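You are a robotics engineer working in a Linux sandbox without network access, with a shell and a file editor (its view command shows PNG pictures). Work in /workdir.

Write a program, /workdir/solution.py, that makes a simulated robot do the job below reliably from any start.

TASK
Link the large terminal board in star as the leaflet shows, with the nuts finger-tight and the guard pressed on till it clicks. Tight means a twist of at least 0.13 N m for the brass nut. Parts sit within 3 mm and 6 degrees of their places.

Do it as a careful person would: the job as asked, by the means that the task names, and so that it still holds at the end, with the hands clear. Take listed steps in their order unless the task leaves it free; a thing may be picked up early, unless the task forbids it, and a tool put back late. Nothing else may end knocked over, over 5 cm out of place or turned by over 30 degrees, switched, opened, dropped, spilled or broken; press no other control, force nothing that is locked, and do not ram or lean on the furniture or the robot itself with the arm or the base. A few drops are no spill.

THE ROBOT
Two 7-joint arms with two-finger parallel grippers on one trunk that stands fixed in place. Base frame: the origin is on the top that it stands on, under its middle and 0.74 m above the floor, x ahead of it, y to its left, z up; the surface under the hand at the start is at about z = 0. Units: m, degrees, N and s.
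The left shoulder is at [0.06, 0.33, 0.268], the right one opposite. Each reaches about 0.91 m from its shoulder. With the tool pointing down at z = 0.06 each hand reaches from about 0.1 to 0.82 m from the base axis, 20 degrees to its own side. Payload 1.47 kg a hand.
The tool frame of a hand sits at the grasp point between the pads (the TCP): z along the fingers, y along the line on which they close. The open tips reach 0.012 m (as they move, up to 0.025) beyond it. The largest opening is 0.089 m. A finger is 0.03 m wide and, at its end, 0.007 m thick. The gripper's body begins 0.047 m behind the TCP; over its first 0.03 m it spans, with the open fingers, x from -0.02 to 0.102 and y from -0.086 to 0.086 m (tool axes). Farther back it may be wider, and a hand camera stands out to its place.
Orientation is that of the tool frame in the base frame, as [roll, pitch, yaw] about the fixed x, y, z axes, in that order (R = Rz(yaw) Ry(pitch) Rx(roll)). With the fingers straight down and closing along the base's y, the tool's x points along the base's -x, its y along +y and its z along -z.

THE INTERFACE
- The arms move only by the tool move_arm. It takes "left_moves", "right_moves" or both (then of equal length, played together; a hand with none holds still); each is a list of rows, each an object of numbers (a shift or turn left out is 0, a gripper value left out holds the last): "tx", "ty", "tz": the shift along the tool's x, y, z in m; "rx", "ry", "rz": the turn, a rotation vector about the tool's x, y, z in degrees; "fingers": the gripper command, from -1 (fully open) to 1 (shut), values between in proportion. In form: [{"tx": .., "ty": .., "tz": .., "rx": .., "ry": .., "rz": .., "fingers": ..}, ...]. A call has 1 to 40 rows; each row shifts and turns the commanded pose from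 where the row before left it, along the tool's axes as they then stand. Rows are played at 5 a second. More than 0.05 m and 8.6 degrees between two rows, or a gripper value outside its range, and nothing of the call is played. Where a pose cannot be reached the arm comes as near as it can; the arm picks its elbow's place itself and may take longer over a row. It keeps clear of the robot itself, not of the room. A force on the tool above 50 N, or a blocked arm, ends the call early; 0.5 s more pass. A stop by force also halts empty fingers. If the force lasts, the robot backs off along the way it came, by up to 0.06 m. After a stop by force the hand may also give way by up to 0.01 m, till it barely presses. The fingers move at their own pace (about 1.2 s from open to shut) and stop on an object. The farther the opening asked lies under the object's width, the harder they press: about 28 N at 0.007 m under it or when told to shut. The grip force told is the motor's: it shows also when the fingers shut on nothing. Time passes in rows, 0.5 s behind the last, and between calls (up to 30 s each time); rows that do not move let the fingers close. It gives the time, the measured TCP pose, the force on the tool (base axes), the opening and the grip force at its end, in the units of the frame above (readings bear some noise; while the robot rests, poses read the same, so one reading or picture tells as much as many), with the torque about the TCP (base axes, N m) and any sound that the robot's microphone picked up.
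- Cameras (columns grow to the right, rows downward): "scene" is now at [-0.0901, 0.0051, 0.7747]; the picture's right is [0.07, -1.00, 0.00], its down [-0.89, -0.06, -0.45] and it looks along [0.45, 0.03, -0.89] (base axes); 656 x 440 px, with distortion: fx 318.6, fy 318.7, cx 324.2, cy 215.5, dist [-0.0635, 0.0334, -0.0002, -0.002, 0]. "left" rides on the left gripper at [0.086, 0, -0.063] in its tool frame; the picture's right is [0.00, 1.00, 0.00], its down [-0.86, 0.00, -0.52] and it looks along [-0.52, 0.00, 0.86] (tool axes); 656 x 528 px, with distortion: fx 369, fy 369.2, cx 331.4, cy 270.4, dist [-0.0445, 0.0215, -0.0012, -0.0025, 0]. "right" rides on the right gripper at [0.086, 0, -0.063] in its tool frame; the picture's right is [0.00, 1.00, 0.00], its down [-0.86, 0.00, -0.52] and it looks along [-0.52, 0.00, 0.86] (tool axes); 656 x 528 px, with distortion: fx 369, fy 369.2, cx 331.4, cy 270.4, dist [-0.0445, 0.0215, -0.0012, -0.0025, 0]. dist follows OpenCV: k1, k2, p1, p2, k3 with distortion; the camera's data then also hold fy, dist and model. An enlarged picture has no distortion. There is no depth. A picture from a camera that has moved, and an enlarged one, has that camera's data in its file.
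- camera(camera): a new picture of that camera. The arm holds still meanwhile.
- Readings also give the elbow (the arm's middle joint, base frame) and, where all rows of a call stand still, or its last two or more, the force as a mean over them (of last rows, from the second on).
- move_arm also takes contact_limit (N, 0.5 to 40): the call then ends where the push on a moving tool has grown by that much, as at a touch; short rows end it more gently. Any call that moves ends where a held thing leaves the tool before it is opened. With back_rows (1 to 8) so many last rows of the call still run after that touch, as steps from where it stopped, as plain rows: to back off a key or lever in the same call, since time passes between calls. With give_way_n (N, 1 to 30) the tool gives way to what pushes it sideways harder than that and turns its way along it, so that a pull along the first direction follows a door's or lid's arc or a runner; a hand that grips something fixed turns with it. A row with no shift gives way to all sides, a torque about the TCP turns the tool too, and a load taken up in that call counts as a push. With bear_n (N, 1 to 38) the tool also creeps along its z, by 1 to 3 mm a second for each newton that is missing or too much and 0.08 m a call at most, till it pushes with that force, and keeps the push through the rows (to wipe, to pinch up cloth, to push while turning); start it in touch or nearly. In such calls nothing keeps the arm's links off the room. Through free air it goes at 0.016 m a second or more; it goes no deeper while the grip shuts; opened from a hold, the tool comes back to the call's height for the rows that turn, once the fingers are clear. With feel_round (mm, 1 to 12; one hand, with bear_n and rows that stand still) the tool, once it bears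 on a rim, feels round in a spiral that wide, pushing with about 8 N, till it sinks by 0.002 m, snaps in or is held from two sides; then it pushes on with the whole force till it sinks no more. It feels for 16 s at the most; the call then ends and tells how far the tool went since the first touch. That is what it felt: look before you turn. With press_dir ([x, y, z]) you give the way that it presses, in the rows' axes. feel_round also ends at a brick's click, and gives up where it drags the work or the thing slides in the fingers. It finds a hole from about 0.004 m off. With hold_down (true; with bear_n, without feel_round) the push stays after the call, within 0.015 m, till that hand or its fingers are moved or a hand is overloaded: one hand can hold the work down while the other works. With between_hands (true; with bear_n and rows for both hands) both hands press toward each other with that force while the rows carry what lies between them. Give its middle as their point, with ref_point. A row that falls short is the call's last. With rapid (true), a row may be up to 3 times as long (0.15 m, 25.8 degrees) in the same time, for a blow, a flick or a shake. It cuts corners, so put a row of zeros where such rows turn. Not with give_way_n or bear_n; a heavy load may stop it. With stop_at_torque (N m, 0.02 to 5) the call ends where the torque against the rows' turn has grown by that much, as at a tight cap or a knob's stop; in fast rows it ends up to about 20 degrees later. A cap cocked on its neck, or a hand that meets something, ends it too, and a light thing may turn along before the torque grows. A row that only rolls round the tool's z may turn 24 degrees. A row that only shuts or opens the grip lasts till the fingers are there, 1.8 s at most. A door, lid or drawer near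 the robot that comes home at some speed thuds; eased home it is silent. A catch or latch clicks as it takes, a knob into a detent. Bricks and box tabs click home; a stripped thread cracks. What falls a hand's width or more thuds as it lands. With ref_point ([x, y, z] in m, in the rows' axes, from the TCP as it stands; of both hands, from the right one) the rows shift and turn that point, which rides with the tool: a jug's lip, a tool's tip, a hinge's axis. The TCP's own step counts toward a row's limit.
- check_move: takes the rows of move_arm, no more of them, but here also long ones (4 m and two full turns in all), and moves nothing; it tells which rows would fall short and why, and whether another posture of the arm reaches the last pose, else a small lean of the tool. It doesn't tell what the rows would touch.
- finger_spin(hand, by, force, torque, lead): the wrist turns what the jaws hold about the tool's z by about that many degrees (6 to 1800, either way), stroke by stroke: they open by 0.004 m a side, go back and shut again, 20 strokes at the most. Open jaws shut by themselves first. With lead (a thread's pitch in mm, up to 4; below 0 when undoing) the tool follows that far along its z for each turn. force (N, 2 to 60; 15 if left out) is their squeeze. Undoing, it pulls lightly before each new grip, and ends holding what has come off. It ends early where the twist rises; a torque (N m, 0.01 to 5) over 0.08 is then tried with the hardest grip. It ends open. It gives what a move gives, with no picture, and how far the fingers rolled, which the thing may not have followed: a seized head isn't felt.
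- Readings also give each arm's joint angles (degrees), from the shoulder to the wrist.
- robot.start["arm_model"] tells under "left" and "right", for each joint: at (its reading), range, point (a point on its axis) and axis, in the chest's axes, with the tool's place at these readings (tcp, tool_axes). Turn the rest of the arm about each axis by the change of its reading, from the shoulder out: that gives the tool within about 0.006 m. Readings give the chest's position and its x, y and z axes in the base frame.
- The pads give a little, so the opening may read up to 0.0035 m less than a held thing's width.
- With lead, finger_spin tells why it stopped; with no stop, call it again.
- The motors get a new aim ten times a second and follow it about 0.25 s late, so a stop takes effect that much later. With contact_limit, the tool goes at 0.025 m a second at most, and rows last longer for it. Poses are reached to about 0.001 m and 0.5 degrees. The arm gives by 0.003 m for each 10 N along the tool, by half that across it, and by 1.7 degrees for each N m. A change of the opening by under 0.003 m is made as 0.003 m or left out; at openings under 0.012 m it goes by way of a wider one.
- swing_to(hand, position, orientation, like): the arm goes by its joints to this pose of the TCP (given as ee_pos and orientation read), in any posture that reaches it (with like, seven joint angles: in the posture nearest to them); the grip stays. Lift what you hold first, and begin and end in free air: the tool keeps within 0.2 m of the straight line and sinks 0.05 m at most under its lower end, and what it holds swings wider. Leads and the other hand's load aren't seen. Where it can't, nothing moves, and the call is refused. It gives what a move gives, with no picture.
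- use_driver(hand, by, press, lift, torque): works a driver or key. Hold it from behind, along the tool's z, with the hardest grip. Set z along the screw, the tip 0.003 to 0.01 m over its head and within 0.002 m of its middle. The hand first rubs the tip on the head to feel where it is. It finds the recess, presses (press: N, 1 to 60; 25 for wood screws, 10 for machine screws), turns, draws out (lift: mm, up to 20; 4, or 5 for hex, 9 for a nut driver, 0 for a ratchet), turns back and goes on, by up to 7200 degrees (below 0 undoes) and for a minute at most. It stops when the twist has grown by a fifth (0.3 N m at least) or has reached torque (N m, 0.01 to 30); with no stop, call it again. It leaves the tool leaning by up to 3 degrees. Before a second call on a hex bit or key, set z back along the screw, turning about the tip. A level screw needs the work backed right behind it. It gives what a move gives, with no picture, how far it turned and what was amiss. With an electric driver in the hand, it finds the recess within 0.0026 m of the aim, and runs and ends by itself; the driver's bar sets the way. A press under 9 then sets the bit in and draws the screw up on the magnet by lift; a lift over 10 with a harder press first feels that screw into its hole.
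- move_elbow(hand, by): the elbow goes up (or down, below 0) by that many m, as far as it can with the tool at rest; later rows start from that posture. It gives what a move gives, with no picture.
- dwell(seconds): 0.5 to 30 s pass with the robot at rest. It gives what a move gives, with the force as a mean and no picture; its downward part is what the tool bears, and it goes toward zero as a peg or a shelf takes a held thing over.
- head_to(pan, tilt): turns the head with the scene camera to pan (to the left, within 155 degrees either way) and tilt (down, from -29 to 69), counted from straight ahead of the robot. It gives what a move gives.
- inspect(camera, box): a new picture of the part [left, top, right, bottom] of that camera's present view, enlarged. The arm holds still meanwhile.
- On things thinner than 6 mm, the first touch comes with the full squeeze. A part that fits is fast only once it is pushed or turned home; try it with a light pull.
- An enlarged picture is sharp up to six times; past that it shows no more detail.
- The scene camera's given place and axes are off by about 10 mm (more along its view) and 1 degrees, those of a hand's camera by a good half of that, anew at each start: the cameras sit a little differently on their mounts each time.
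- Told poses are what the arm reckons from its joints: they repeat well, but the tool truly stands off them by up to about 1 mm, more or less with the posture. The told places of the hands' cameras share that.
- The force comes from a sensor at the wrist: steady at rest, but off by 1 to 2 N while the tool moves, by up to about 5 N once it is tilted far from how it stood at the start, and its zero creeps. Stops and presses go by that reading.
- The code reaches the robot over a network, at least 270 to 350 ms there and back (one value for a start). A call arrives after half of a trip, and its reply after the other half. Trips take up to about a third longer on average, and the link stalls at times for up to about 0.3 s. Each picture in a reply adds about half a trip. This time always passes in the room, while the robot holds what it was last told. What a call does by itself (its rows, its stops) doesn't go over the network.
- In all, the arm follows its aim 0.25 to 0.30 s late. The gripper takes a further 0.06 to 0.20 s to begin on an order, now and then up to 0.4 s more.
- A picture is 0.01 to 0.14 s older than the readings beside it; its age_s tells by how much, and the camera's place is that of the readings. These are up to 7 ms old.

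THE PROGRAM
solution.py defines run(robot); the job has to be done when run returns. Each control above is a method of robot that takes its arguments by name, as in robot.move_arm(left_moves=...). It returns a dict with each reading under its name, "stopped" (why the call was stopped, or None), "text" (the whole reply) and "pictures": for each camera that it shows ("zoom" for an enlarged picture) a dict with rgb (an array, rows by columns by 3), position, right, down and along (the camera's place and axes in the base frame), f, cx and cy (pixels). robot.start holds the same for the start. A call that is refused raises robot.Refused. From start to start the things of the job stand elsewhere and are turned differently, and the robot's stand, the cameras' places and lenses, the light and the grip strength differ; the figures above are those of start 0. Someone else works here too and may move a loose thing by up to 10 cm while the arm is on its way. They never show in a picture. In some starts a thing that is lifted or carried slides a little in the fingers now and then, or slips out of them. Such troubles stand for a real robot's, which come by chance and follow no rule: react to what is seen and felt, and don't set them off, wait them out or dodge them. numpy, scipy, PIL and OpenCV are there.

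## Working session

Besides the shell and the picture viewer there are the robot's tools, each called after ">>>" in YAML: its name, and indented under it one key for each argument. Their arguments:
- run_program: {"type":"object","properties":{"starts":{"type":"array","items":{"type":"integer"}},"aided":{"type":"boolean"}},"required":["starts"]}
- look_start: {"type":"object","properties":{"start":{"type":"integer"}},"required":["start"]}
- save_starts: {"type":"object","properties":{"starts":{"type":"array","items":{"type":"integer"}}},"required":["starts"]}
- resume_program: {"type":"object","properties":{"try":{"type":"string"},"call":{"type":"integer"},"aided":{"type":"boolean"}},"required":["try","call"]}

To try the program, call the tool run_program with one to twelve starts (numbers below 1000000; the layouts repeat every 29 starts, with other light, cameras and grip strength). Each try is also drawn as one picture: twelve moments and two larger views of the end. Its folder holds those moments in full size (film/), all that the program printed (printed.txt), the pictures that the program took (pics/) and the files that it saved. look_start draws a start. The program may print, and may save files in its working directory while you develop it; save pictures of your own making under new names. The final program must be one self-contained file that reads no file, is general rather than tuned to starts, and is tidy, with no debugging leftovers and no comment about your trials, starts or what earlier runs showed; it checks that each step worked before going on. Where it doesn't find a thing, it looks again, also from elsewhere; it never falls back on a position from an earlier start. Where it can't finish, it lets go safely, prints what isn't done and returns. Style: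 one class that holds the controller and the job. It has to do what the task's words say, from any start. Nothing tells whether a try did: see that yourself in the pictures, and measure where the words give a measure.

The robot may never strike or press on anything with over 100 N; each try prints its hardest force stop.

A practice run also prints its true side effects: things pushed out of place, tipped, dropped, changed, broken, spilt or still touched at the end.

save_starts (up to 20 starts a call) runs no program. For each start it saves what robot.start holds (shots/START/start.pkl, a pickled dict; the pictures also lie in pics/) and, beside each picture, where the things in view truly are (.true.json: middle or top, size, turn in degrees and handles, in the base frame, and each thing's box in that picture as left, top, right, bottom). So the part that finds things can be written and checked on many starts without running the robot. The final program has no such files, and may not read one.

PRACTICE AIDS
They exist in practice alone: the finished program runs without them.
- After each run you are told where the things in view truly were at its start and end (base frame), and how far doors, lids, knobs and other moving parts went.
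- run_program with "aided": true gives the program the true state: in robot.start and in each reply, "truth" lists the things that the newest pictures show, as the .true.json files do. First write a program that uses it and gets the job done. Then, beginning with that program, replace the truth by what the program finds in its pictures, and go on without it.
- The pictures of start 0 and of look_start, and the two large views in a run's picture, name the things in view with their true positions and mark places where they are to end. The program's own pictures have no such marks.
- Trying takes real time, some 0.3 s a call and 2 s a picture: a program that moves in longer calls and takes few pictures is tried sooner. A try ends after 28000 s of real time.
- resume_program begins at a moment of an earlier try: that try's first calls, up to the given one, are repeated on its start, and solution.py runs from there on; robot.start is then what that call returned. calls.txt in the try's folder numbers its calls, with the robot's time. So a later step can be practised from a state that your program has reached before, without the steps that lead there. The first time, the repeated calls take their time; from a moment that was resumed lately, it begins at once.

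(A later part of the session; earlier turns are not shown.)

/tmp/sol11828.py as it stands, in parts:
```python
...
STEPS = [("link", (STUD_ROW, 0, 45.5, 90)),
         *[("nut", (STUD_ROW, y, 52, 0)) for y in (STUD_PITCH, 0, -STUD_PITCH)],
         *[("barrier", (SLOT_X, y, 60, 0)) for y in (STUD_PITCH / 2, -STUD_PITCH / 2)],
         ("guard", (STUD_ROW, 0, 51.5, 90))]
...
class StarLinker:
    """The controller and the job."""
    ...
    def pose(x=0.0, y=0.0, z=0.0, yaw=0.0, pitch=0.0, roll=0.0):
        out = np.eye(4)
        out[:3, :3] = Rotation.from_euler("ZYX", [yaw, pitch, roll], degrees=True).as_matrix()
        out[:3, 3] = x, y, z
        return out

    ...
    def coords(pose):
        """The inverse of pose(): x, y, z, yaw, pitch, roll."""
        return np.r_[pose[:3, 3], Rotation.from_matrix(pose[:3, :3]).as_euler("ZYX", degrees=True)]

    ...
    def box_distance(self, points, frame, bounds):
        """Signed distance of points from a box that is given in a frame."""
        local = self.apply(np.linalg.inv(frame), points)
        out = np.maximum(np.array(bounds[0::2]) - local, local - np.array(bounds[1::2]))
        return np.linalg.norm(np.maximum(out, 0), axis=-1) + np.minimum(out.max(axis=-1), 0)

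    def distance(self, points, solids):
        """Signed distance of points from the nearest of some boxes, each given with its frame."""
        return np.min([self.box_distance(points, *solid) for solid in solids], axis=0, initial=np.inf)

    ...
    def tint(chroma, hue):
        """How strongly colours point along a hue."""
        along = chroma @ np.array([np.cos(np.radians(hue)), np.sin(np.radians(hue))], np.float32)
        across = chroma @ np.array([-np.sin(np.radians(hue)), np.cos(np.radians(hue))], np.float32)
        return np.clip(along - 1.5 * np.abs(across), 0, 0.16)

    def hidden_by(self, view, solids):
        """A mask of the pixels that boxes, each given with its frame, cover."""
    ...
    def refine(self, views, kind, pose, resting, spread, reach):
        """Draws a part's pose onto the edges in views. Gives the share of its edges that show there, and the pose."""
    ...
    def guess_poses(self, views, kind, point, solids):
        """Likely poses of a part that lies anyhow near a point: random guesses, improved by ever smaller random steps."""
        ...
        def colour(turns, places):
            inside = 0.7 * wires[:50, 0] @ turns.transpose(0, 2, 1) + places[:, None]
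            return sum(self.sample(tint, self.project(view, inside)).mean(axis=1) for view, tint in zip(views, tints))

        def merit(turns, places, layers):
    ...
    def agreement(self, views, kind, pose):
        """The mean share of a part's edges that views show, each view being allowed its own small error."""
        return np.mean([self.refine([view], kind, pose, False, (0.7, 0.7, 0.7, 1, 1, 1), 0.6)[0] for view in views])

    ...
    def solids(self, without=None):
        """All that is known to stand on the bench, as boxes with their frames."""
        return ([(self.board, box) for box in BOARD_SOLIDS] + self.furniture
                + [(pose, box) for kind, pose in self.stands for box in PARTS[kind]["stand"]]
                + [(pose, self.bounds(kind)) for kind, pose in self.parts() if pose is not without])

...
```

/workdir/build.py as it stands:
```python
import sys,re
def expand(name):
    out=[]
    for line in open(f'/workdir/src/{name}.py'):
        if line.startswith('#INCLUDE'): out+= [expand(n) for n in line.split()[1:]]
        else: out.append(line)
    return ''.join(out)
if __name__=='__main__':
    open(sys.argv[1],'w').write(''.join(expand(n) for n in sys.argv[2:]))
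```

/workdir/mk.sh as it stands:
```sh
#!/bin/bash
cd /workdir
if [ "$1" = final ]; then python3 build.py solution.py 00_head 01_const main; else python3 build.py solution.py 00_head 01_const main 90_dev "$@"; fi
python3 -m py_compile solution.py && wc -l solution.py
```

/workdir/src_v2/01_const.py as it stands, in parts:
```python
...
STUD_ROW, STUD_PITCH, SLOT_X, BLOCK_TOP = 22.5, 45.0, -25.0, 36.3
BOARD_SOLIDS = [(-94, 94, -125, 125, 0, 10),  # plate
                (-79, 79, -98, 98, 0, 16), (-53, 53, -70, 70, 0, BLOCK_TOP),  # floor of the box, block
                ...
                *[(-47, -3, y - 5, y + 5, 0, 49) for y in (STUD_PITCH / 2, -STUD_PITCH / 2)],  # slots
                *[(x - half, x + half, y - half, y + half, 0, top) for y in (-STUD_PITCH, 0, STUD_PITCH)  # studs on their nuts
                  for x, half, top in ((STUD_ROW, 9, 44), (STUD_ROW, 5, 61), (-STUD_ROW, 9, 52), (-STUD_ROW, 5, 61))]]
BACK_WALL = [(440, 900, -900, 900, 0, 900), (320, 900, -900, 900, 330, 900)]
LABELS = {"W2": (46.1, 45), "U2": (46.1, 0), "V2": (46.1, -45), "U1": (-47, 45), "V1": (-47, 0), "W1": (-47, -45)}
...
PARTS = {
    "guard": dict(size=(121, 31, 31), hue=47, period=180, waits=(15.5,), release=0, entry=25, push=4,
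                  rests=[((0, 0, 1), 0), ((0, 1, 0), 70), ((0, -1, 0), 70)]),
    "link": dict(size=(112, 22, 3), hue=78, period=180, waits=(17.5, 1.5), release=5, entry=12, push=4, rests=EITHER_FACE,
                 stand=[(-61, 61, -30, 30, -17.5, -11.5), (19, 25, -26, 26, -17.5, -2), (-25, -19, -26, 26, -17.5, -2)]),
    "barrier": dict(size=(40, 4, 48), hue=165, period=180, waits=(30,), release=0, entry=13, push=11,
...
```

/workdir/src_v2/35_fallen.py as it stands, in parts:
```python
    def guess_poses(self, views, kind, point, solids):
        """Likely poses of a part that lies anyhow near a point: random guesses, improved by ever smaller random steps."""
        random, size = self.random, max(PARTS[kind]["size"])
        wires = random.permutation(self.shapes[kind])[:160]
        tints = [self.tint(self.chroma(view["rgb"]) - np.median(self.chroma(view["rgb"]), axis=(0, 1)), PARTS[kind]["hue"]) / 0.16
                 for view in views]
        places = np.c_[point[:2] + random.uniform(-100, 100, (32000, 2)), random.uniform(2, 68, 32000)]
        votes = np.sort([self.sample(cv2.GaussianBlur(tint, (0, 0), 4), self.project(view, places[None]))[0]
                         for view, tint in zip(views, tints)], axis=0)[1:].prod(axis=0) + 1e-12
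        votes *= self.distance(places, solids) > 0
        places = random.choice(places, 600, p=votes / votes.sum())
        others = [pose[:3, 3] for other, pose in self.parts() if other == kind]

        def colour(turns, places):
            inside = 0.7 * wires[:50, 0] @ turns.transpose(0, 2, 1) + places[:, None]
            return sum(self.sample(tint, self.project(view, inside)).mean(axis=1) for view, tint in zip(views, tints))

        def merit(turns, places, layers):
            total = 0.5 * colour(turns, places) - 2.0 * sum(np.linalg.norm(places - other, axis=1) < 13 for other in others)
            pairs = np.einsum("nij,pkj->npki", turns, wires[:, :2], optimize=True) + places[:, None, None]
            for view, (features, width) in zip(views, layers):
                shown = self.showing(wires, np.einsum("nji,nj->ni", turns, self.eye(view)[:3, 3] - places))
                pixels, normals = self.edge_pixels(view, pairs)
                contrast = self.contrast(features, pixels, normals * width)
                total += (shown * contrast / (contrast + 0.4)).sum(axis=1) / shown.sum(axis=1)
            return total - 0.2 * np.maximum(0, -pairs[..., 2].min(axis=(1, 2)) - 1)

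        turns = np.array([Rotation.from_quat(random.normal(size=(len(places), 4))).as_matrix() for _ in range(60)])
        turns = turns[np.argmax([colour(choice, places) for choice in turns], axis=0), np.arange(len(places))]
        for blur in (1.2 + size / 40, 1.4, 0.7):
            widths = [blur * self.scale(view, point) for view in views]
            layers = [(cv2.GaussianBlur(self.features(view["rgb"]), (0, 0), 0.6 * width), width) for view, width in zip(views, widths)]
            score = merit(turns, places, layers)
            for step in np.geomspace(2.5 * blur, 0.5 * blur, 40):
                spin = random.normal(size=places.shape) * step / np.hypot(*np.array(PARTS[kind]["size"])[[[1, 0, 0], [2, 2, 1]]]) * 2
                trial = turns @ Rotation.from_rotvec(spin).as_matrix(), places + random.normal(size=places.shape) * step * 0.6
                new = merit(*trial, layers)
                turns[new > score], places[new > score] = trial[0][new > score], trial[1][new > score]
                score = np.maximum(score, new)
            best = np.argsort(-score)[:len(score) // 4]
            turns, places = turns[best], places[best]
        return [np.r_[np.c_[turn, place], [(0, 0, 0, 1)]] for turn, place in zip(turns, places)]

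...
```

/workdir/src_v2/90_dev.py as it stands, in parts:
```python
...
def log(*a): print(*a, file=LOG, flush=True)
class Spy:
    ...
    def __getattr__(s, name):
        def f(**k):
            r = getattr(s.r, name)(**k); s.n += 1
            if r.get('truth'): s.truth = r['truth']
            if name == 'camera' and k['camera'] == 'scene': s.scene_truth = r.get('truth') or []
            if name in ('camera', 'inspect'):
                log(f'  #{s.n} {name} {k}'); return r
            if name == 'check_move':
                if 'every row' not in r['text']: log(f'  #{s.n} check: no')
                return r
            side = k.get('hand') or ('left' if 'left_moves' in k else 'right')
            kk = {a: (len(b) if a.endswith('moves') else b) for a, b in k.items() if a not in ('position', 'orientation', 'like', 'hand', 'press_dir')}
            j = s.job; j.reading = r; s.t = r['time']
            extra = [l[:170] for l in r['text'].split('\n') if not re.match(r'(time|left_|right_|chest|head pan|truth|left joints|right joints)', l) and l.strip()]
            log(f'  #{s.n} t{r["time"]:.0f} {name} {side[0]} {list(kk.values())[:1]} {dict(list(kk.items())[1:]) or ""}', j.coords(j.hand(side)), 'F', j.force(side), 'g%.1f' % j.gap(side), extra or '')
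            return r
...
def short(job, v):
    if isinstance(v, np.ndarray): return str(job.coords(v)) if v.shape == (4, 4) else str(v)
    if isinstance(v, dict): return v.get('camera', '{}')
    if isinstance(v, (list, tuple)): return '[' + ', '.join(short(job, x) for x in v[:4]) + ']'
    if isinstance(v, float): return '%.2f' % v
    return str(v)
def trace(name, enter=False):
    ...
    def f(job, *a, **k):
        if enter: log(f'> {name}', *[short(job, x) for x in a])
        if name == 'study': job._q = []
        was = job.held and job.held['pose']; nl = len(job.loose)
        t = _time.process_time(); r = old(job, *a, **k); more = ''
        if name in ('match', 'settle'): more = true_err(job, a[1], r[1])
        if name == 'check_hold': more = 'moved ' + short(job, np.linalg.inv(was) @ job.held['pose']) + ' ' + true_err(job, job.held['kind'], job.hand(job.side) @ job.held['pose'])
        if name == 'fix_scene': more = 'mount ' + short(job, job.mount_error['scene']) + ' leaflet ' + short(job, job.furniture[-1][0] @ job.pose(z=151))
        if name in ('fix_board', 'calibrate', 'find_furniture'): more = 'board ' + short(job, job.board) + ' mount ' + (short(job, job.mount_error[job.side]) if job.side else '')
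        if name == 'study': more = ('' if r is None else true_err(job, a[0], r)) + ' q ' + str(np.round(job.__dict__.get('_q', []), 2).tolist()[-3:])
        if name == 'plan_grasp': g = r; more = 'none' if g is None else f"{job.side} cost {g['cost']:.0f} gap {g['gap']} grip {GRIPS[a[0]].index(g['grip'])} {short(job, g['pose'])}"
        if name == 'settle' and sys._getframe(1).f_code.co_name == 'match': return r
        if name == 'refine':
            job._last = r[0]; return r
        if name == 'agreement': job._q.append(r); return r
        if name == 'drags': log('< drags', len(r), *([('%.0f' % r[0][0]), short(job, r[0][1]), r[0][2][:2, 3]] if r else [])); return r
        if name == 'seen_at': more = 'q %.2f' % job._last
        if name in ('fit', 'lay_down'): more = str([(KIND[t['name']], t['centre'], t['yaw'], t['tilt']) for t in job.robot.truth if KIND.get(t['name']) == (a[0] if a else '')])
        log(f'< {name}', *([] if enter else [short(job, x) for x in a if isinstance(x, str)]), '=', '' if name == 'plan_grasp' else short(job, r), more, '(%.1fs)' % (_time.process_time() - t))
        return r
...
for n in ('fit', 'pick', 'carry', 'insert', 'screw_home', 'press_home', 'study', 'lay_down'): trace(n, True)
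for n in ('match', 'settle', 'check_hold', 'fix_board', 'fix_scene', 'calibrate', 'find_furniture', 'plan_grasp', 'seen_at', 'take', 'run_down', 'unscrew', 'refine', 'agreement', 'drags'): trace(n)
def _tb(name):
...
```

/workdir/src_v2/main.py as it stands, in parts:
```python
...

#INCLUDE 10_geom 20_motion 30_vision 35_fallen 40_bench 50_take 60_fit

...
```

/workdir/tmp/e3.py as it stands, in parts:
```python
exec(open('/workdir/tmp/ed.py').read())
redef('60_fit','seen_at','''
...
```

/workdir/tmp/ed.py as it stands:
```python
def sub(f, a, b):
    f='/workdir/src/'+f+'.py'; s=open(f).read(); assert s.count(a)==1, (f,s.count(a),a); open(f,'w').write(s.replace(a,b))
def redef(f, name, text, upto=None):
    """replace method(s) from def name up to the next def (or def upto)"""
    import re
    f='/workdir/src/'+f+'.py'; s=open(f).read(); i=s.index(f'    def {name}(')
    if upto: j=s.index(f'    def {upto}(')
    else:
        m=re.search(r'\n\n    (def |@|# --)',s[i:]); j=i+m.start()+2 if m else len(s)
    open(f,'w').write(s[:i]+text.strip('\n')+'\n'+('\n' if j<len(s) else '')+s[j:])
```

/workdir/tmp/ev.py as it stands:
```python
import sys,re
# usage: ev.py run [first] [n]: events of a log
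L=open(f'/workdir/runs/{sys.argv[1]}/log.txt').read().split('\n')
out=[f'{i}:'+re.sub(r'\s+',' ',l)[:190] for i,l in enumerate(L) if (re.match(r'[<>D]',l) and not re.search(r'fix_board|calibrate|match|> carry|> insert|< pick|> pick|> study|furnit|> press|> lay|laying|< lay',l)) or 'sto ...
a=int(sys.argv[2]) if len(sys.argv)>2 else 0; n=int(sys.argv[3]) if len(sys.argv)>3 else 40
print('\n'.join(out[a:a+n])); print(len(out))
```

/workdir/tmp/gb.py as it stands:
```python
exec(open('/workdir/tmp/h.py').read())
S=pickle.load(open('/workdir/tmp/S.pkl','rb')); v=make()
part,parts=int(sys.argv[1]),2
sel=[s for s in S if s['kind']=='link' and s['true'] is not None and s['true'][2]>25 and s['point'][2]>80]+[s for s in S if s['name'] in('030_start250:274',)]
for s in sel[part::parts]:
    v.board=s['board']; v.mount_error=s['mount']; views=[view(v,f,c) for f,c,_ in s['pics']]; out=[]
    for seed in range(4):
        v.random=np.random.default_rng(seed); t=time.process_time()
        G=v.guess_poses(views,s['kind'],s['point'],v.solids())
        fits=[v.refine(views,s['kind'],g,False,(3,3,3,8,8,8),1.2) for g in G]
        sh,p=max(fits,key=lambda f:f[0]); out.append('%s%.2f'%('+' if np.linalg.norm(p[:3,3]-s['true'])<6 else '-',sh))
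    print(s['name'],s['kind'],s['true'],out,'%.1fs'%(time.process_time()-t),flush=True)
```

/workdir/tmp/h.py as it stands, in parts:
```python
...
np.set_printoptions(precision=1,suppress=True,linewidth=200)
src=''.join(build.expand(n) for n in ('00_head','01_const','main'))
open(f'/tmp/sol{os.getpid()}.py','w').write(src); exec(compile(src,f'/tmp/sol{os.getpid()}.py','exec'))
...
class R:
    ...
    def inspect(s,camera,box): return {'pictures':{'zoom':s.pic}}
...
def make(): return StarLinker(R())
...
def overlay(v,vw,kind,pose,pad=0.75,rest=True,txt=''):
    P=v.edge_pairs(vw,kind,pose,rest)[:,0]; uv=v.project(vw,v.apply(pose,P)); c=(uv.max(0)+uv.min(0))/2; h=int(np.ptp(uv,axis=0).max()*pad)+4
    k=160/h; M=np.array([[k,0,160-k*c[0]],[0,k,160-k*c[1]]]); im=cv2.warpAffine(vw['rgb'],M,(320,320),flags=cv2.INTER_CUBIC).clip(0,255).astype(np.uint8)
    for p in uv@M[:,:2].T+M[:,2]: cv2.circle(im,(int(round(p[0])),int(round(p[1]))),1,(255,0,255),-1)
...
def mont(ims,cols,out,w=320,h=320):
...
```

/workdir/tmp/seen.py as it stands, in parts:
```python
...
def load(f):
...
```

View /workdir/tmp/o.png

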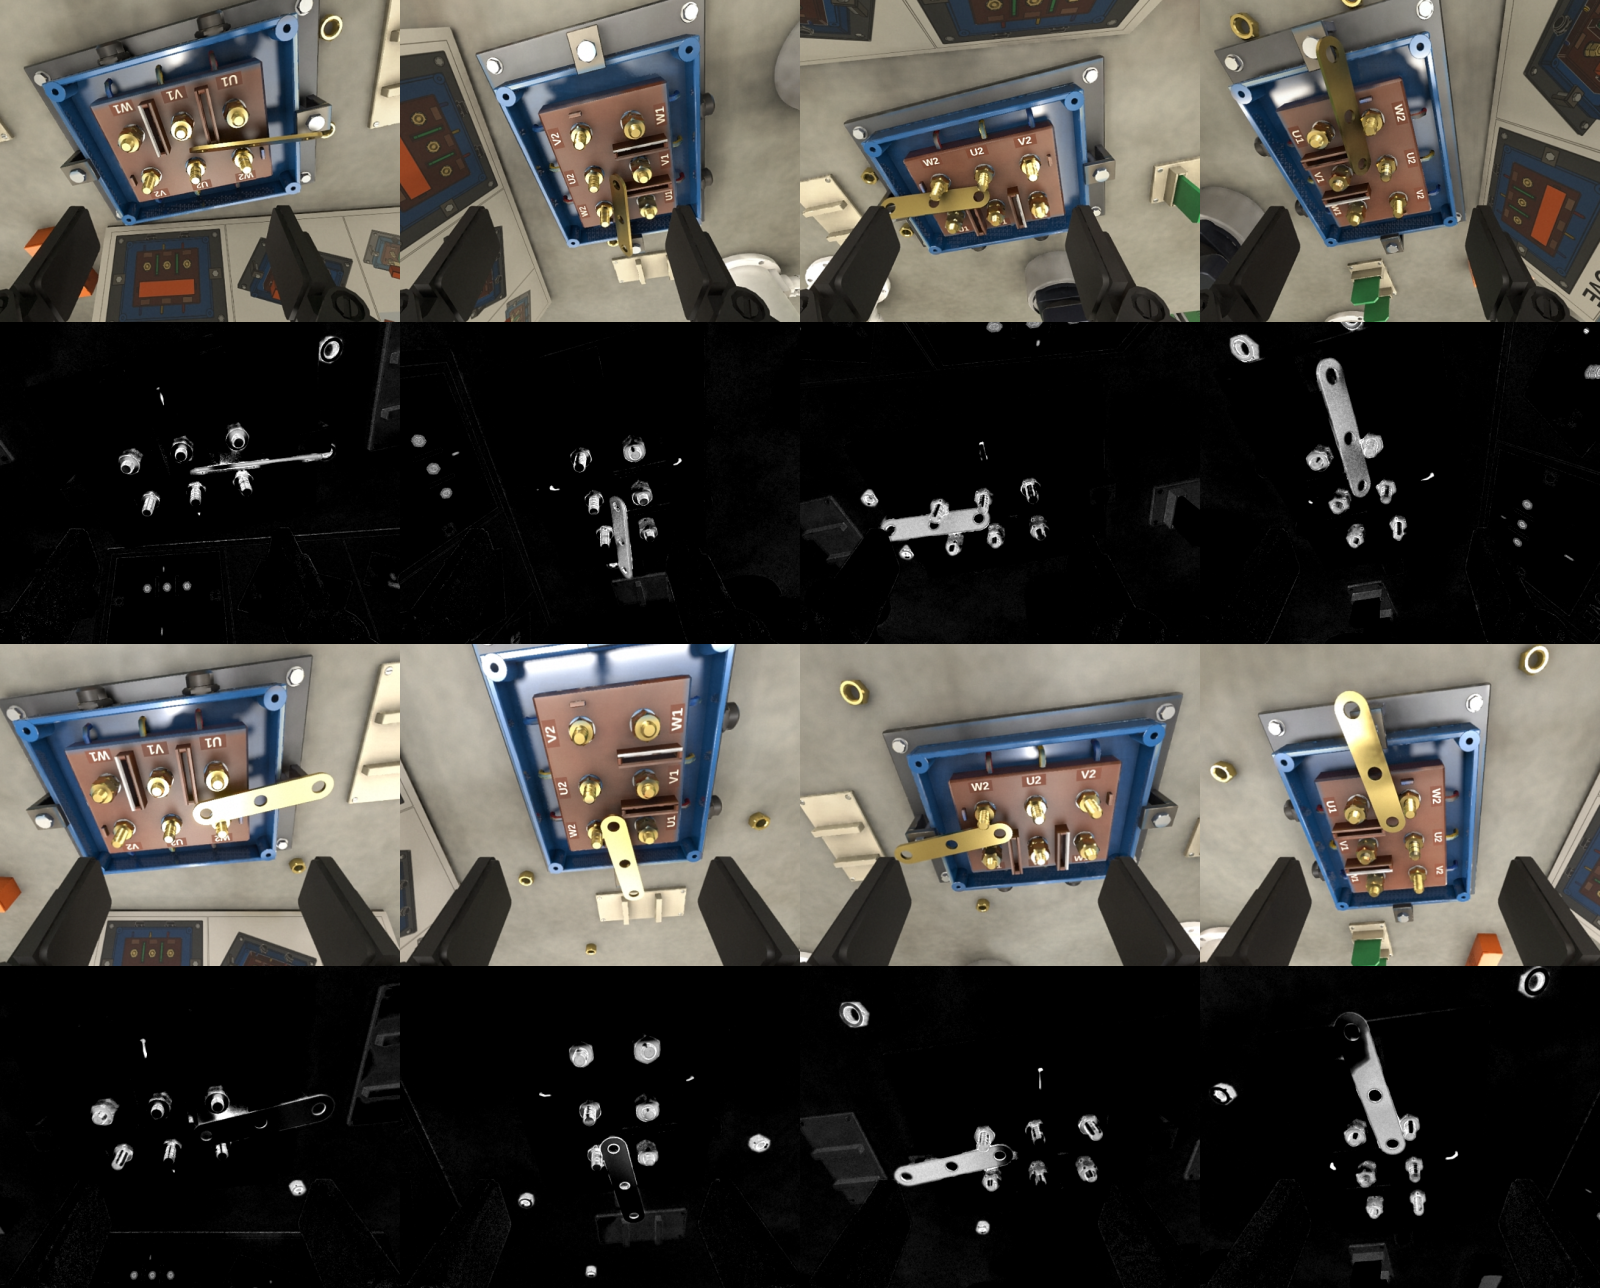

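```bash
cd /workdir; cat > tmp/e4.py <<'E'
exec(open('/workdir/tmp/ed.py').read())
sub('01_const','''BOARD_SOLIDS = [(-94''','''STUDS = [(x - half, x + half, y - half, y + half, BLOCK_TOP, top) for y in (-STUD_PITCH, 0, STUD_PITCH)  # with their nuts
         for x, half, top in ((STUD_ROW, 9, 44), (STUD_ROW, 5, 61), (-STUD_ROW, 9, 52), (-STUD_ROW, 5, 61))]
BOARD_SOLIDS = [(-94''')
s=open('/workdir/src/01_const.py').read(); i=s.index('                *[(x - half, x + half'); j=s.index('BACK_WALL =')
open('/workdir/src/01_const.py','w').write(s[:i]+'                *STUDS]\n'+s[j:])
sub('35_fallen','''        tints = [self.tint(self.chroma(view["rgb"]) - np.median(self.chroma(view["rgb"]), axis=(0, 1)), PARTS[kind]["hue"]) / 0.16
                 for view in views]
''','''        tints = [self.tint(chroma - np.median(chroma, axis=(0, 1)), PARTS[kind]["hue"]) / 0.16
                 * np.float32(1 - 0.7 * self.hidden_by(view, [(self.board, box) for box in STUDS]))
                 for view in views for chroma in [self.chroma(view["rgb"])]]
''')
sub('35_fallen','''                         for view, tint in zip(views, tints)], axis=0)[1:].prod(axis=0) + 1e-12
        votes *= self.distance(places, solids) > 0
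''','''                         for view, tint in zip(views, tints)], axis=0)
        votes = (votes[-1] * votes[-2] * (votes[-3] + 0.05) + 1e-12) * (self.distance(places, solids) > 0)
''')
E
python3 tmp/e4.py; (python3 tmp/gb.py 0 > tmp/gb0.txt &  python3 tmp/gb.py 1 > tmp/gb1.txt; wait); cat tmp/gb0.txt tmp/gb1.txt
```

```text
020_start156:741 link [315. -52.  45.] ['+0.70', '+0.70', '+0.70', '+0.70'] 10.7s
021_start168:74 link [325.  81.  33.] ['+0.67', '+0.67', '+0.67', '+0.67'] 10.7s
021_start170:150 link [314.  11.  51.] ['+0.61', '+0.61', '+0.61', '+0.61'] 10.9s
030_start244:81 link [332. -50.  58.] ['+0.64', '+0.64', '+0.64', '+0.64'] 11.1s
030_start250:77 link [356. -23.  55.] ['-0.29', '-0.32', '-0.34', '-0.23'] 12.3s
021_start166:76 link [259. -65.  47.] ['+0.53', '+0.53', '+0.53', '+0.53'] 10.7s
021_start170:73 link [364.  42.  49.] ['+0.67', '+0.66', '+0.66', '+0.66'] 10.9s
021_start171:111 link [365.  -2.  45.] ['+0.60', '+0.60', '+0.60', '+0.60'] 10.7s
030_start245:89 link [216. 106.  47.] ['+0.38', '+0.68', '+0.69', '-0.35'] 11.2s
030_start250:274 barrier [ 299. -156.   33.] ['+0.57', '+0.57', '+0.57', '+0.57'] 9.0s
```

```bash
cd /workdir; cat > tmp/g2.py <<'E'
exec(open('/workdir/tmp/h.py').read())
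S=pickle.load(open('/workdir/tmp/S.pkl','rb')); v=make(); ims=[]
s=[s for s in S if s['name']=='030_start250:77'][0]
v.board=s['board']; v.mount_error=s['mount']; views=[view(v,f,c) for f,c,_ in s['pics']]
print(v.coords(v.board),[v.coords(m) for m in v.mount_error.values()],s['pics'])
for p0 in (v.pose(356,-23,55,-82),v.pose(356,-23,55,-82,5),v.pose(356,-23,55,82),v.pose(356,-23,55,-98)):
    sh,p=v.refine(views,'link',p0,False,(3,3,3,8,8,8),2.0); print(sh,v.coords(p),v.agreement(views,'link',p))
ims=[overlay(v,vw,'link',v.pose(356,-23,55,-82),rest=False) for vw in views]
G=v.guess_poses(views,'link',s['point'],v.solids())
for g in G: print(v.coords(g))
ims+=[overlay(v,vw,'link',G[0],rest=False) for vw in views]
mont(ims,4,'/workdir/tmp/o.png')
E
python3 tmp/g2.py
```

```text
[359.9 -98.8  -0.   -0.3   0.    0. ] [array([0., 0., 0., 0., 0., 0.]), array([-2.1,  3.2,  7.6, -0.1,  0.4,  0.1]), array([ 1.7,  0.7,  2.1,  0.3, -0.6, -0.4])] [('/workdir/runs/030_start250/pics/088_left.png', 'left', 'camera'), ('/workdir/runs/030_start250/pics/092_left.png', 'left', 'camera'), ('/workdir/runs/030_start250/pics/095_left.png', 'left', 'camera'), ('/workdir/runs/030_start250/pics/099_left.png', 'left', 'camera')]
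0.23744666607218862 [356.7 -23.5  55.5 -82.1  -1.6  -1.5] 0.41405465459538915
0.1805220938469804 [355.7 -23.8  55.5 -83.    5.   11.6] 0.21314685387565968
0.18776426124347087 [356.1 -23.1  56.   82.7  -1.1   1.1] 0.23830486346902396
0.18778629490286652 [356.1 -23.1  56.  -97.3   1.1  -1.1] 0.2320471068459002
[358.8 -23.2  29.9  85.7  23.4  57. ]
[ 343.4  -49.    65.1 -159.4  -61.2   -5.8]
[350.1 -20.3  29.1 100.6  23.3 -96.7]
[354.4 -57.7  46.3  52.5  54.1  33.3]
[350.2 -21.9  34.1  97.    9.   89.8]
[353.6 -19.5  38.   95.7   6.2  58.3]
[359.9 -65.6  52.2  82.7  59.7  40.7]
[ 355.9  -39.    42.2  133.7   37.5 -146.2]
[357.4 -42.1  37.3 -51.8 -37.5  65.9]
```

View /workdir/tmp/o.png

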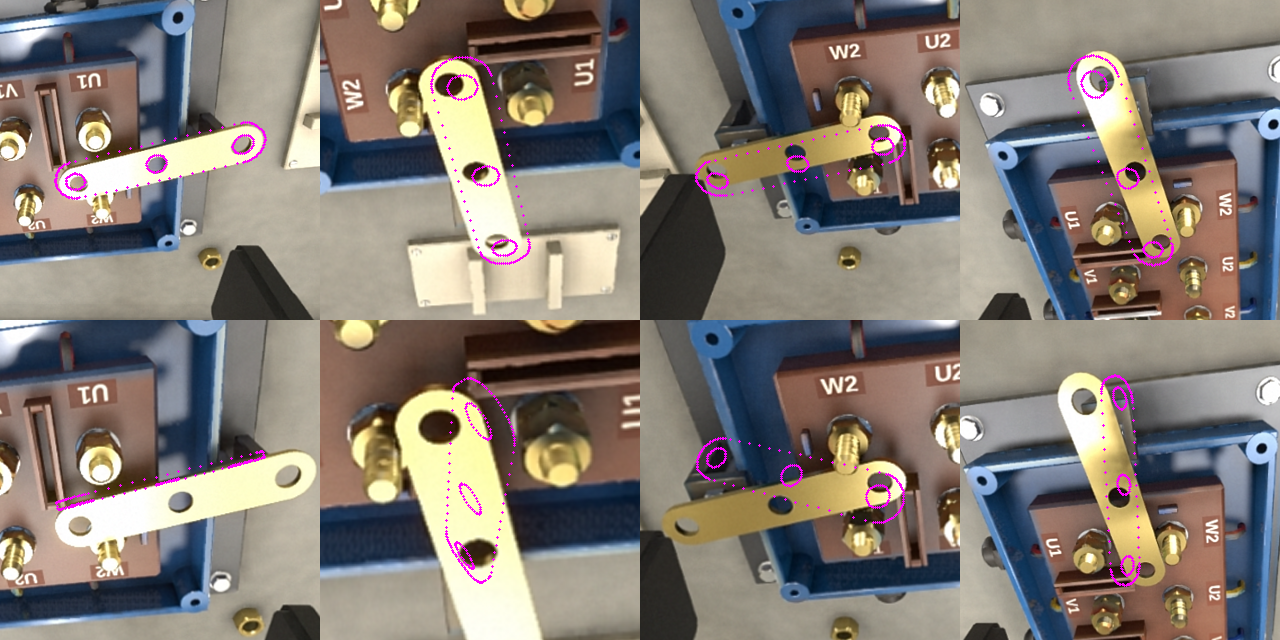

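```bash
cd /workdir; cat > tmp/g2.py <<'E'
exec(open('/workdir/tmp/h.py').read())
import inspect,textwrap
S=pickle.load(open('/workdir/tmp/S.pkl','rb')); v=make(); ims=[]
s=[s for s in S if s['name']=='030_start250:77'][0]
v.board=s['board']; v.mount_error=s['mount']; views=[view(v,f,c) for f,c,_ in s['pics']]
sh,p=max((v.refine(views,'link',v.pose(360,-23,z,-82,pi),False,(3,3,3,8,8,8),2.0) for z in (46,48,50) for pi in (-8,0,8)),key=lambda f:f[0]); print(sh,v.coords(p),v.agreement(views,'link',p))
s['true']=p[:3,3].copy(); s['pose']=p; pickle.dump(S,open('/workdir/tmp/S.pkl','wb'))
code=textwrap.dedent(inspect.getsource(StarLinker.guess_poses))
code=code.replace("        best = np.argsort","        T=merit(p[None,:3,:3],p[None,:3,3],layers)[0]; d=np.linalg.norm(places-p[:3,3],axis=1); al=abs(turns[:,:,0]@p[:3,0]); near=(d<10)&(al>.97); print('true %.2f col %.2f'%(T,colour(p[None,:3,:3],p[None,:3,3])[0]),'top',np.sort(score)[::-1][:4].round(2).tolist(),'near',near.sum(),np.sort(score[near])[::-1][:4].round(2).tolist())\n        best = np.argsort")
code=code.replace("    for blur in","    d=np.linalg.norm(places-p[:3,3],axis=1); al=abs(turns[:,:,0]@p[:3,0]); print('start: near',(d<12).sum(),'aligned',((d<12)&(al>.95)).sum(),'flat',((d<12)&(al>.95)&(abs(turns[:,2,2])>.85)).sum())\n    for blur in")
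exec(code)
for k in range(2): guess_poses(v,views,'link',s['point'],v.solids())
E
python3 tmp/g2.py
```

```text
0.7804594414917422 [359.7 -21.6  50.6 -80.7  -0.    0.5] 0.8080030418600261
start: near 58 aligned 9 flat 2
true 2.65 col 1.19 top [3.16, 3.06, 3.04, 3.04] near 4 [2.7, 2.59, 2.57, 2.48]
true 3.19 col 1.19 top [2.63, 2.62, 2.61, 2.6] near 0 []
true 3.09 col 1.19 top [2.32, 2.29, 2.26, 2.24] near 0 []
start: near 73 aligned 9 flat 2
true 2.66 col 1.25 top [3.05, 3.04, 3.02, 3.02] near 6 [2.69, 2.68, 2.62, 2.61]
true 3.19 col 1.25 top [2.79, 2.78, 2.72, 2.72] near 0 []
true 3.08 col 1.25 top [2.48, 2.45, 2.43, 2.41] near 0 []
```

```bash
cd /workdir; cat > tmp/g3.py <<'E'
exec(open('/workdir/tmp/h.py').read())
import inspect,textwrap
S=pickle.load(open('/workdir/tmp/S.pkl','rb')); v=make()
base=textwrap.dedent(inspect.getsource(StarLinker.guess_poses))
def block(c): return c.replace("return total - 0.2 * np.maximum(0, -pairs[..., 2].min(axis=(1, 2)) - 1)","rim = pairs[:, :60, 0]\n        return total + 0.2 * np.minimum(0, np.minimum(rim[..., 2], self.box_distance(rim, self.board, BOARD_SOLIDS[2])).min(axis=1) + 1)")
def stages(c,txt): return c.replace("for blur in (1.2 + size / 40, 1.4, 0.7):","for blur, keep in "+txt+":").replace("[:len(score) // 4]","[:keep]")
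V={'block':block(base),
 'block+late':stages(block(base),"((1.2 + size / 40, 400), (1.2 + size / 200, 40), (0.7, 9))"),
 'block+fine':stages(block(base),"((1.2 + size / 80, 200), (1.4, 40), (0.7, 9))"),
 'block+4':stages(block(base),"((1.2 + size / 40, 350), (1.2 + size / 100, 100), (1.2, 30), (0.7, 9))")}
for name in list(V)[int(sys.argv[1])::2]:
  exec(V[name])
  for s in S:
    if s['name'] in ('030_start250:77','030_start245:89','021_start166:76'):
        v.board=s['board']; v.mount_error=s['mount']; views=[view(v,f,c) for f,c,_ in s['pics']]; out=[]
        for seed in range(4):
            v.random=np.random.default_rng(seed); t=time.process_time()
            G=guess_poses(v,views,s['kind'],s['point'],v.solids())
            fits=[v.refine(views,s['kind'],g,False,(3,3,3,8,8,8),1.2) for g in G]
            sh,p=max(fits,key=lambda f:f[0]); out.append('%s%.2f'%('+' if np.linalg.norm(p[:3,3]-s['true'])<6 else '-',sh))
        print(name,s['name'],out,'%.1fs'%(time.process_time()-t),flush=True)
E
(python3 tmp/g3.py 0 > tmp/gb0.txt &  python3 tmp/g3.py 1 > tmp/gb1.txt; wait); cat tmp/gb0.txt tmp/gb1.txt
```

```text
block 021_start166:76 ['+0.53', '+0.53', '+0.53', '+0.53'] 11.0s
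block 030_start245:89 ['-0.37', '+0.69', '+0.69', '+0.38'] 11.8s
block 030_start250:77 ['-0.36', '-0.31', '-0.32', '-0.36'] 12.1s
block+fine 021_start166:76 ['+0.53', '+0.53', '+0.53', '+0.53'] 14.0s
block+fine 030_start245:89 ['+0.69', '+0.69', '+0.69', '+0.69'] 13.5s
block+fine 030_start250:77 ['+0.78', '+0.78', '+0.78', '+0.78'] 14.1s
block+late 021_start166:76 ['+0.53', '+0.53', '+0.53', '+0.53'] 16.1s
block+late 030_start245:89 ['+0.69', '+0.69', '+0.69', '+0.69'] 17.1s
block+late 030_start250:77 ['+0.78', '+0.78', '+0.78', '+0.78'] 17.0s
block+4 021_start166:76 ['+0.53', '+0.53', '+0.53', '+0.53'] 15.8s
block+4 030_start245:89 ['+0.69', '+0.69', '+0.69', '+0.69'] 18.4s
block+4 030_start250:77 ['+0.78', '+0.78', '+0.78', '+0.78'] 18.5s
```

```bash
cd /workdir; cat > tmp/e5.py <<'E'
exec(open('/workdir/tmp/ed.py').read())
sub('35_fallen',"for blur in (1.2 + size / 40, 1.4, 0.7):","for blur, kept in ((1.2 + size / 70, 260), (1.4, 44), (0.7, 9)):")
sub('35_fallen',"[:len(score) // 4]","[:kept]")
E
python3 tmp/e5.py; cat > tmp/gr.py <<'E'
exec(open('/workdir/tmp/h.py').read())
S=pickle.load(open('/workdir/tmp/S.pkl','rb')); v=make()
ok=[s for s in S if s['true'] is not None and len(s['pics'])>=3 and np.abs(s['true']-s['point'])[:2].max()<95 and s['name'][:3]>='019']
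rng=np.random.default_rng(1); sel=[s for s in ok if s['name'] in ('030_start250:77','030_start245:89','021_start166:76','020_start156:741')]
for k in ('link','nut','barrier','guard'):
    c=[s for s in ok if s['kind']==k]; hard=[s for s in c if not s['found']]; easy=[s for s in c if s['found']]
    sel+=[hard[i] for i in rng.permutation(len(hard))[:4]]+[easy[i] for i in rng.permutation(len(easy))[:14]]
for s in sel[int(sys.argv[1])::2]:
    v.board=s['board']; v.mount_error=s['mount']; views=[view(v,f,c) for f,c,_ in s['pics']]
    v.fitted=[(k,v.pose(*p)) for k,p in STEPS[:s['step']]] if s['name'][:3] in ('019','026','027','029') else []
    t=time.process_time(); G=v.guess_poses(views,s['kind'],s['point'],v.solids())
    fits=[v.refine(views,s['kind'],g,False,(3,3,3,8,8,8),1.2) for g in G]
    sh,p=max(fits,key=lambda f:f[0]); hit=np.linalg.norm(p[:3,3]-s['true'])<6
    print('+' if hit else '-',s['name'],s['kind'],s['found'],s['true'],p[:3,3],'%.2f %.0fs'%(sh,time.process_time()-t),flush=True)
E
(python3 tmp/gr.py 0 > tmp/gb0.txt &  python3 tmp/gr.py 1 > tmp/gb1.txt; wait); cat tmp/gb0.txt tmp/gb1.txt | grep -c '^+';  cat tmp/gb0.txt tmp/gb1.txt | grep '^-\|False'
```

```text
57
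+ 021_start166:76 link False [259. -65.  47.] [259.7 -65.2  47.3] 0.53 14s
- 022_start171:123 link True [ 447. -426.   11.] [ 446.8 -430.1   23.7] 0.50 14s
- 020_start160:210 nut True [420. 143.   5.] [380.1 198.9   4.9] 0.66 14s
- 019_start125:146 nut True [246. 326.   5.] [204.8 317.8   5. ] 0.58 14s
- 020_start155:488 nut True [371. 181.   9.] [387.  197.9   5.4] 0.66 14s
+ 030_start250:274 barrier False [ 299. -156.   33.] [ 299.  -154.5   32.7] 0.57 13s
+ 021_start166:76 link False [259. -65.  47.] [259.7 -65.2  47.3] 0.53 13s
+ 030_start250:77 link False [359.7 -21.6  50.6] [359.7 -21.6  50.6] 0.78 14s
+ 030_start250:77 link False [359.7 -21.6  50.6] [359.7 -21.6  50.6] 0.78 14s
- 020_start155:517 nut True [348. 155.   9.] [387.1 198.    5.4] 0.73 14s
- 020_start162:164 nut True [281. 331.   5.] [388.2 321.9   5.6] 0.69 14s
```

```bash
cd /workdir; python3 - <<'E'
exec(open('/workdir/tmp/ed.py').read())
sub('90_dev',"log(f'  #{s.n} check: no')","log(f'  #{s.n} check: no', r['text'][:150].replace('\\n', ' '))")
sub('90_dev',"'agreement', 'drags'): trace(n)","'agreement', 'drags', 'laying_route'): trace(n)")
sub('90_dev',"        if name == 'seen_at': more","        if name == 'laying_route': log('< laying_route', r and short(job, r[1]), r and short(job, r[1] @ job.held['pose']), '(%.1fs)' % (_time.process_time() - t)); return r\n        if name == 'seen_at': more")
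E
sed -i "s/|laying|< lay/|< lay_/" tmp/ev.py; ./mk.sh 91_quick 92_drop
```

```text
1590 solution.py
```

>>> run_program:
  starts: [244,246,247,248,250,252,254,255]
  aided: true

```text
start 244: the program ran to its end; ended at 1806 s after 868 calls; force stops 1, the hardest at 50 N; side effects: none; picture: runs/031_start244/film.png
truly, at the start (base frame, m): star link middle [0.29, 0.16, 0.018], turned 0.0 degrees; phase barrier middle [0.245, -0.252, 0.03], turned -90.0 degrees; phase barrier middle [0.245, -0.308, 0.03], turned -90.0 degrees; brass nut middle [0.17, -0.119, 0.005], turned -112.0 degrees; brass nut middle [0.302, 0.113, 0.005], turned -120.0 degrees; brass nut middle [0.43, 0.022, 0.005], turned 41.0 degrees; finger guard middle [0.339, -0.359, 0.016], turned -173.0 degrees; leaflet middle [0.617, -0.067, 0.133], turned -104.0 degrees
truly, at the end (base frame, m): star link middle [0.375, -0.056, 0.022], turned -90.0 degrees; phase barrier middle [0.285, -0.028, 0.06], turned -90.0 degrees; phase barrier middle [0.285, -0.073, 0.06], turned -90.0 degrees; brass nut middle [0.17, -0.119, 0.005], turned -112.0 degrees; brass nut middle [0.302, 0.113, 0.005], turned -120.0 degrees; brass nut middle [0.43, 0.022, 0.005], turned 41.0 degrees; finger guard middle [0.536, -0.271, 0.018], turned 179.0 degrees
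FAILED link no link is to be seen
FAILED guard dev: search cut short
The board is linked in star.
t 1805.9 calls 868 astray []

start 246: the program ran to its end; ended at 1512 s after 876 calls; force stops 0; side effects: none; picture: runs/031_start246/film.png
truly, at the start (base frame, m): star link middle [0.34, 0.26, 0.018], turned 0.0 degrees; phase barrier middle [0.295, -0.152, 0.03], turned -90.0 degrees; phase barrier middle [0.295, -0.208, 0.03], turned -90.0 degrees; brass nut middle [0.495, 0.41, 0.005], turned 31.0 degrees; brass nut middle [0.464, 0.187, 0.005], turned -36.0 degrees; brass nut middle [0.334, 0.399, 0.005], turned 9.0 degrees; finger guard middle [0.53, 0.005, 0.016], turned 19.0 degrees
truly, at the end (base frame, m): star link middle [0.383, 0.05, 0.046], turned -90.0 degrees; phase barrier middle [0.335, 0.072, 0.06], turned 90.0 degrees; phase barrier middle [0.335, 0.028, 0.06], turned -89.0 degrees; brass nut middle [0.494, 0.414, 0.005], turned 31.0 degrees; brass nut middle [0.464, 0.187, 0.005], turned -36.0 degrees; brass nut middle [0.334, 0.399, 0.005], turned 9.0 degrees; finger guard middle [0.382, 0.05, 0.053], turned -90.0 degrees
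The board is linked in star.
t 1511.9 calls 876 astray []

start 247: the program ran to its end; ended at 1618 s after 881 calls; force stops 0; side effects: none; picture: runs/031_start247/film.png
truly, at the start (base frame, m): star link middle [0.34, 0.11, 0.018], turned 0.0 degrees; phase barrier middle [0.295, -0.302, 0.03], turned -90.0 degrees; phase barrier middle [0.295, -0.358, 0.03], turned -90.0 degrees; brass nut middle [0.301, 0.194, 0.005], turned 39.0 degrees; brass nut middle [0.467, 0.058, 0.005], turned 46.0 degrees; brass nut middle [0.38, 0.198, 0.005], turned 130.0 degrees; finger guard middle [0.519, -0.425, 0.016], turned -178.0 degrees; leaflet middle [0.647, -0.131, 0.133], turned -94.0 degrees
truly, at the end (base frame, m): star link middle [0.353, 0.036, 0.035], turned -107.0 degrees; phase barrier middle [0.335, -0.123, 0.06], turned -90.0 degrees; phase barrier middle [0.335, -0.077, 0.06], turned -90.0 degrees; brass nut middle [0.301, 0.194, 0.005], turned 39.0 degrees; brass nut middle [0.467, 0.058, 0.005], turned 46.0 degrees; brass nut middle [0.38, 0.198, 0.005], turned 130.0 degrees; finger guard middle [0.383, -0.1, 0.053], turned 91.0 degrees
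FAILED link dev: search cut short
The board is linked in star.
t 1617.6 calls 879 astray []

start 248: the program ran to its end; ended at 1056 s after 525 calls; force stops 0; side effects: none; picture: runs/031_start248/film.png
truly, at the start (base frame, m): star link middle [0.34, 0.06, 0.018], turned 0.0 degrees; phase barrier middle [0.295, -0.352, 0.03], turned -90.0 degrees; phase barrier middle [0.295, -0.408, 0.03], turned -90.0 degrees; brass nut middle [0.302, 0.114, 0.005], turned -166.0 degrees; brass nut middle [0.188, 0.09, 0.005], turned -164.0 degrees; brass nut middle [0.483, -0.117, 0.005], turned 30.0 degrees; finger guard middle [0.452, -0.361, 0.016], turned -167.0 degrees
truly, at the end (base frame, m): star link middle [0.383, -0.15, 0.046], turned -90.0 degrees; phase barrier middle [0.335, -0.128, 0.06], turned -90.0 degrees; phase barrier middle [0.335, -0.172, 0.06], turned -90.0 degrees; brass nut middle [0.302, 0.114, 0.005], turned -166.0 degrees; brass nut middle [0.188, 0.09, 0.005], turned -164.0 degrees; brass nut middle [0.483, -0.117, 0.005], turned 30.0 degrees; finger guard middle [0.383, -0.151, 0.055], turned -90.0 degrees
The board is linked in star.
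t 1056.0 calls 525 astray []

start 250: the program ran to its end; ended at 1468 s after 770 calls; force stops 0; side effects: none; picture: runs/031_start250/film.png
truly, at the start (base frame, m): star link middle [0.34, 0.11, 0.018], turned 0.0 degrees; phase barrier middle [0.295, -0.302, 0.03], turned -90.0 degrees; phase barrier middle [0.295, -0.358, 0.03], turned -90.0 degrees; brass nut middle [0.427, 0.217, 0.005], turned -45.0 degrees; brass nut middle [0.208, -0.022, 0.005], turned 152.0 degrees; brass nut middle [0.486, 0.036, 0.005], turned -94.0 degrees; finger guard middle [0.472, -0.396, 0.016], turned -99.0 degrees; leaflet middle [0.665, -0.047, 0.133], turned -97.0 degrees
truly, at the end (base frame, m): star link middle [0.383, -0.1, 0.046], turned 90.0 degrees; phase barrier middle [0.335, -0.078, 0.06], turned -90.0 degrees; phase barrier middle [0.301, -0.096, 0.046], turned -129.0 degrees; brass nut middle [0.427, 0.217, 0.005], turned -45.0 degrees; brass nut middle [0.208, -0.022, 0.005], turned 152.0 degrees; brass nut middle [0.486, 0.036, 0.005], turned -94.0 degrees; finger guard middle [0.383, -0.099, 0.055], turned -90.0 degrees
FAILED barrier dev: search cut short
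The board is linked in star.
t 1467.8 calls 770 astray []

start 252: the program ran to its end; ended at 1277 s after 694 calls; force stops 0; side effects: none; picture: runs/031_start252/film.png
truly, at the start (base frame, m): star link middle [0.24, 0.16, 0.018], turned 0.0 degrees; phase barrier middle [0.195, -0.252, 0.03], turned -90.0 degrees; phase barrier middle [0.195, -0.308, 0.03], turned -90.0 degrees; brass nut middle [0.354, 0.139, 0.005], turned -48.0 degrees; brass nut middle [0.281, 0.212, 0.005], turned 165.0 degrees; brass nut middle [0.209, 0.114, 0.005], turned -42.0 degrees; finger guard middle [0.344, -0.334, 0.016], turned 157.0 degrees; leaflet middle [0.528, -0.006, 0.133], turned -86.0 degrees
truly, at the end (base frame, m): star link middle [0.283, -0.049, 0.046], turned -90.0 degrees; phase barrier middle [0.235, -0.028, 0.06], turned 90.0 degrees; phase barrier middle [0.235, -0.072, 0.06], turned -90.0 degrees; brass nut middle [0.354, 0.139, 0.005], turned -48.0 degrees; brass nut middle [0.281, 0.212, 0.005], turned 165.0 degrees; brass nut middle [0.209, 0.114, 0.005], turned -42.0 degrees; finger guard middle [0.283, -0.049, 0.055], turned -90.0 degrees
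The board is linked in star.
t 1276.6 calls 694 astray []

start 254: the program ran to its end; ended at 1258 s after 626 calls; force stops 0; side effects: none; picture: runs/031_start254/film.png
truly, at the start (base frame, m): star link middle [0.34, 0.06, 0.018], turned 0.0 degrees; phase barrier middle [0.295, -0.352, 0.03], turned -90.0 degrees; phase barrier middle [0.295, -0.408, 0.03], turned -90.0 degrees; brass nut middle [0.263, 0.128, 0.005], turned 150.0 degrees; brass nut middle [0.346, 0.112, 0.005], turned 128.0 degrees; brass nut middle [0.174, -0.07, 0.005], turned 4.0 degrees; finger guard middle [0.357, -0.52, 0.016], turned -6.0 degrees; leaflet middle [0.641, -0.084, 0.133], turned -74.0 degrees
truly, at the end (base frame, m): star link middle [0.383, -0.15, 0.046], turned -89.0 degrees; phase barrier middle [0.335, -0.128, 0.06], turned 90.0 degrees; phase barrier middle [0.335, -0.173, 0.06], turned 90.0 degrees; brass nut middle [0.263, 0.128, 0.005], turned 150.0 degrees; brass nut middle [0.346, 0.112, 0.005], turned 128.0 degrees; brass nut middle [0.174, -0.07, 0.005], turned 4.0 degrees; finger guard middle [0.383, -0.15, 0.053], turned 91.0 degrees
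The board is linked in star.
t 1257.5 calls 626 astray []

start 255: the program ran to its end; ended at 1586 s after 788 calls; force stops 0; side effects: none; picture: runs/031_start255/film.png
truly, at the start (base frame, m): star link middle [0.29, 0.16, 0.018], turned 0.0 degrees; phase barrier middle [0.245, -0.252, 0.03], turned -90.0 degrees; phase barrier middle [0.245, -0.308, 0.03], turned -90.0 degrees; brass nut middle [0.533, 0.055, 0.005], turned -170.0 degrees; brass nut middle [0.488, 0.064, 0.005], turned -73.0 degrees; brass nut middle [0.297, 0.291, 0.005], turned 101.0 degrees; finger guard middle [0.145, -0.175, 0.016], turned -60.0 degrees; leaflet middle [0.665, -0.054, 0.133], turned -91.0 degrees
truly, at the end (base frame, m): star link middle [0.333, -0.051, 0.046], turned -90.0 degrees; phase barrier middle [0.285, -0.028, 0.06], turned -90.0 degrees; phase barrier middle [0.285, -0.072, 0.06], turned 90.0 degrees; brass nut middle [0.533, 0.055, 0.005], turned -170.0 degrees; brass nut middle [0.488, 0.064, 0.005], turned -73.0 degrees; brass nut middle [0.297, 0.291, 0.005], turned 101.0 degrees; finger guard middle [0.333, -0.051, 0.055], turned 90.0 degrees
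The board is linked in star.
t 1586.2 calls 788 astray []
```

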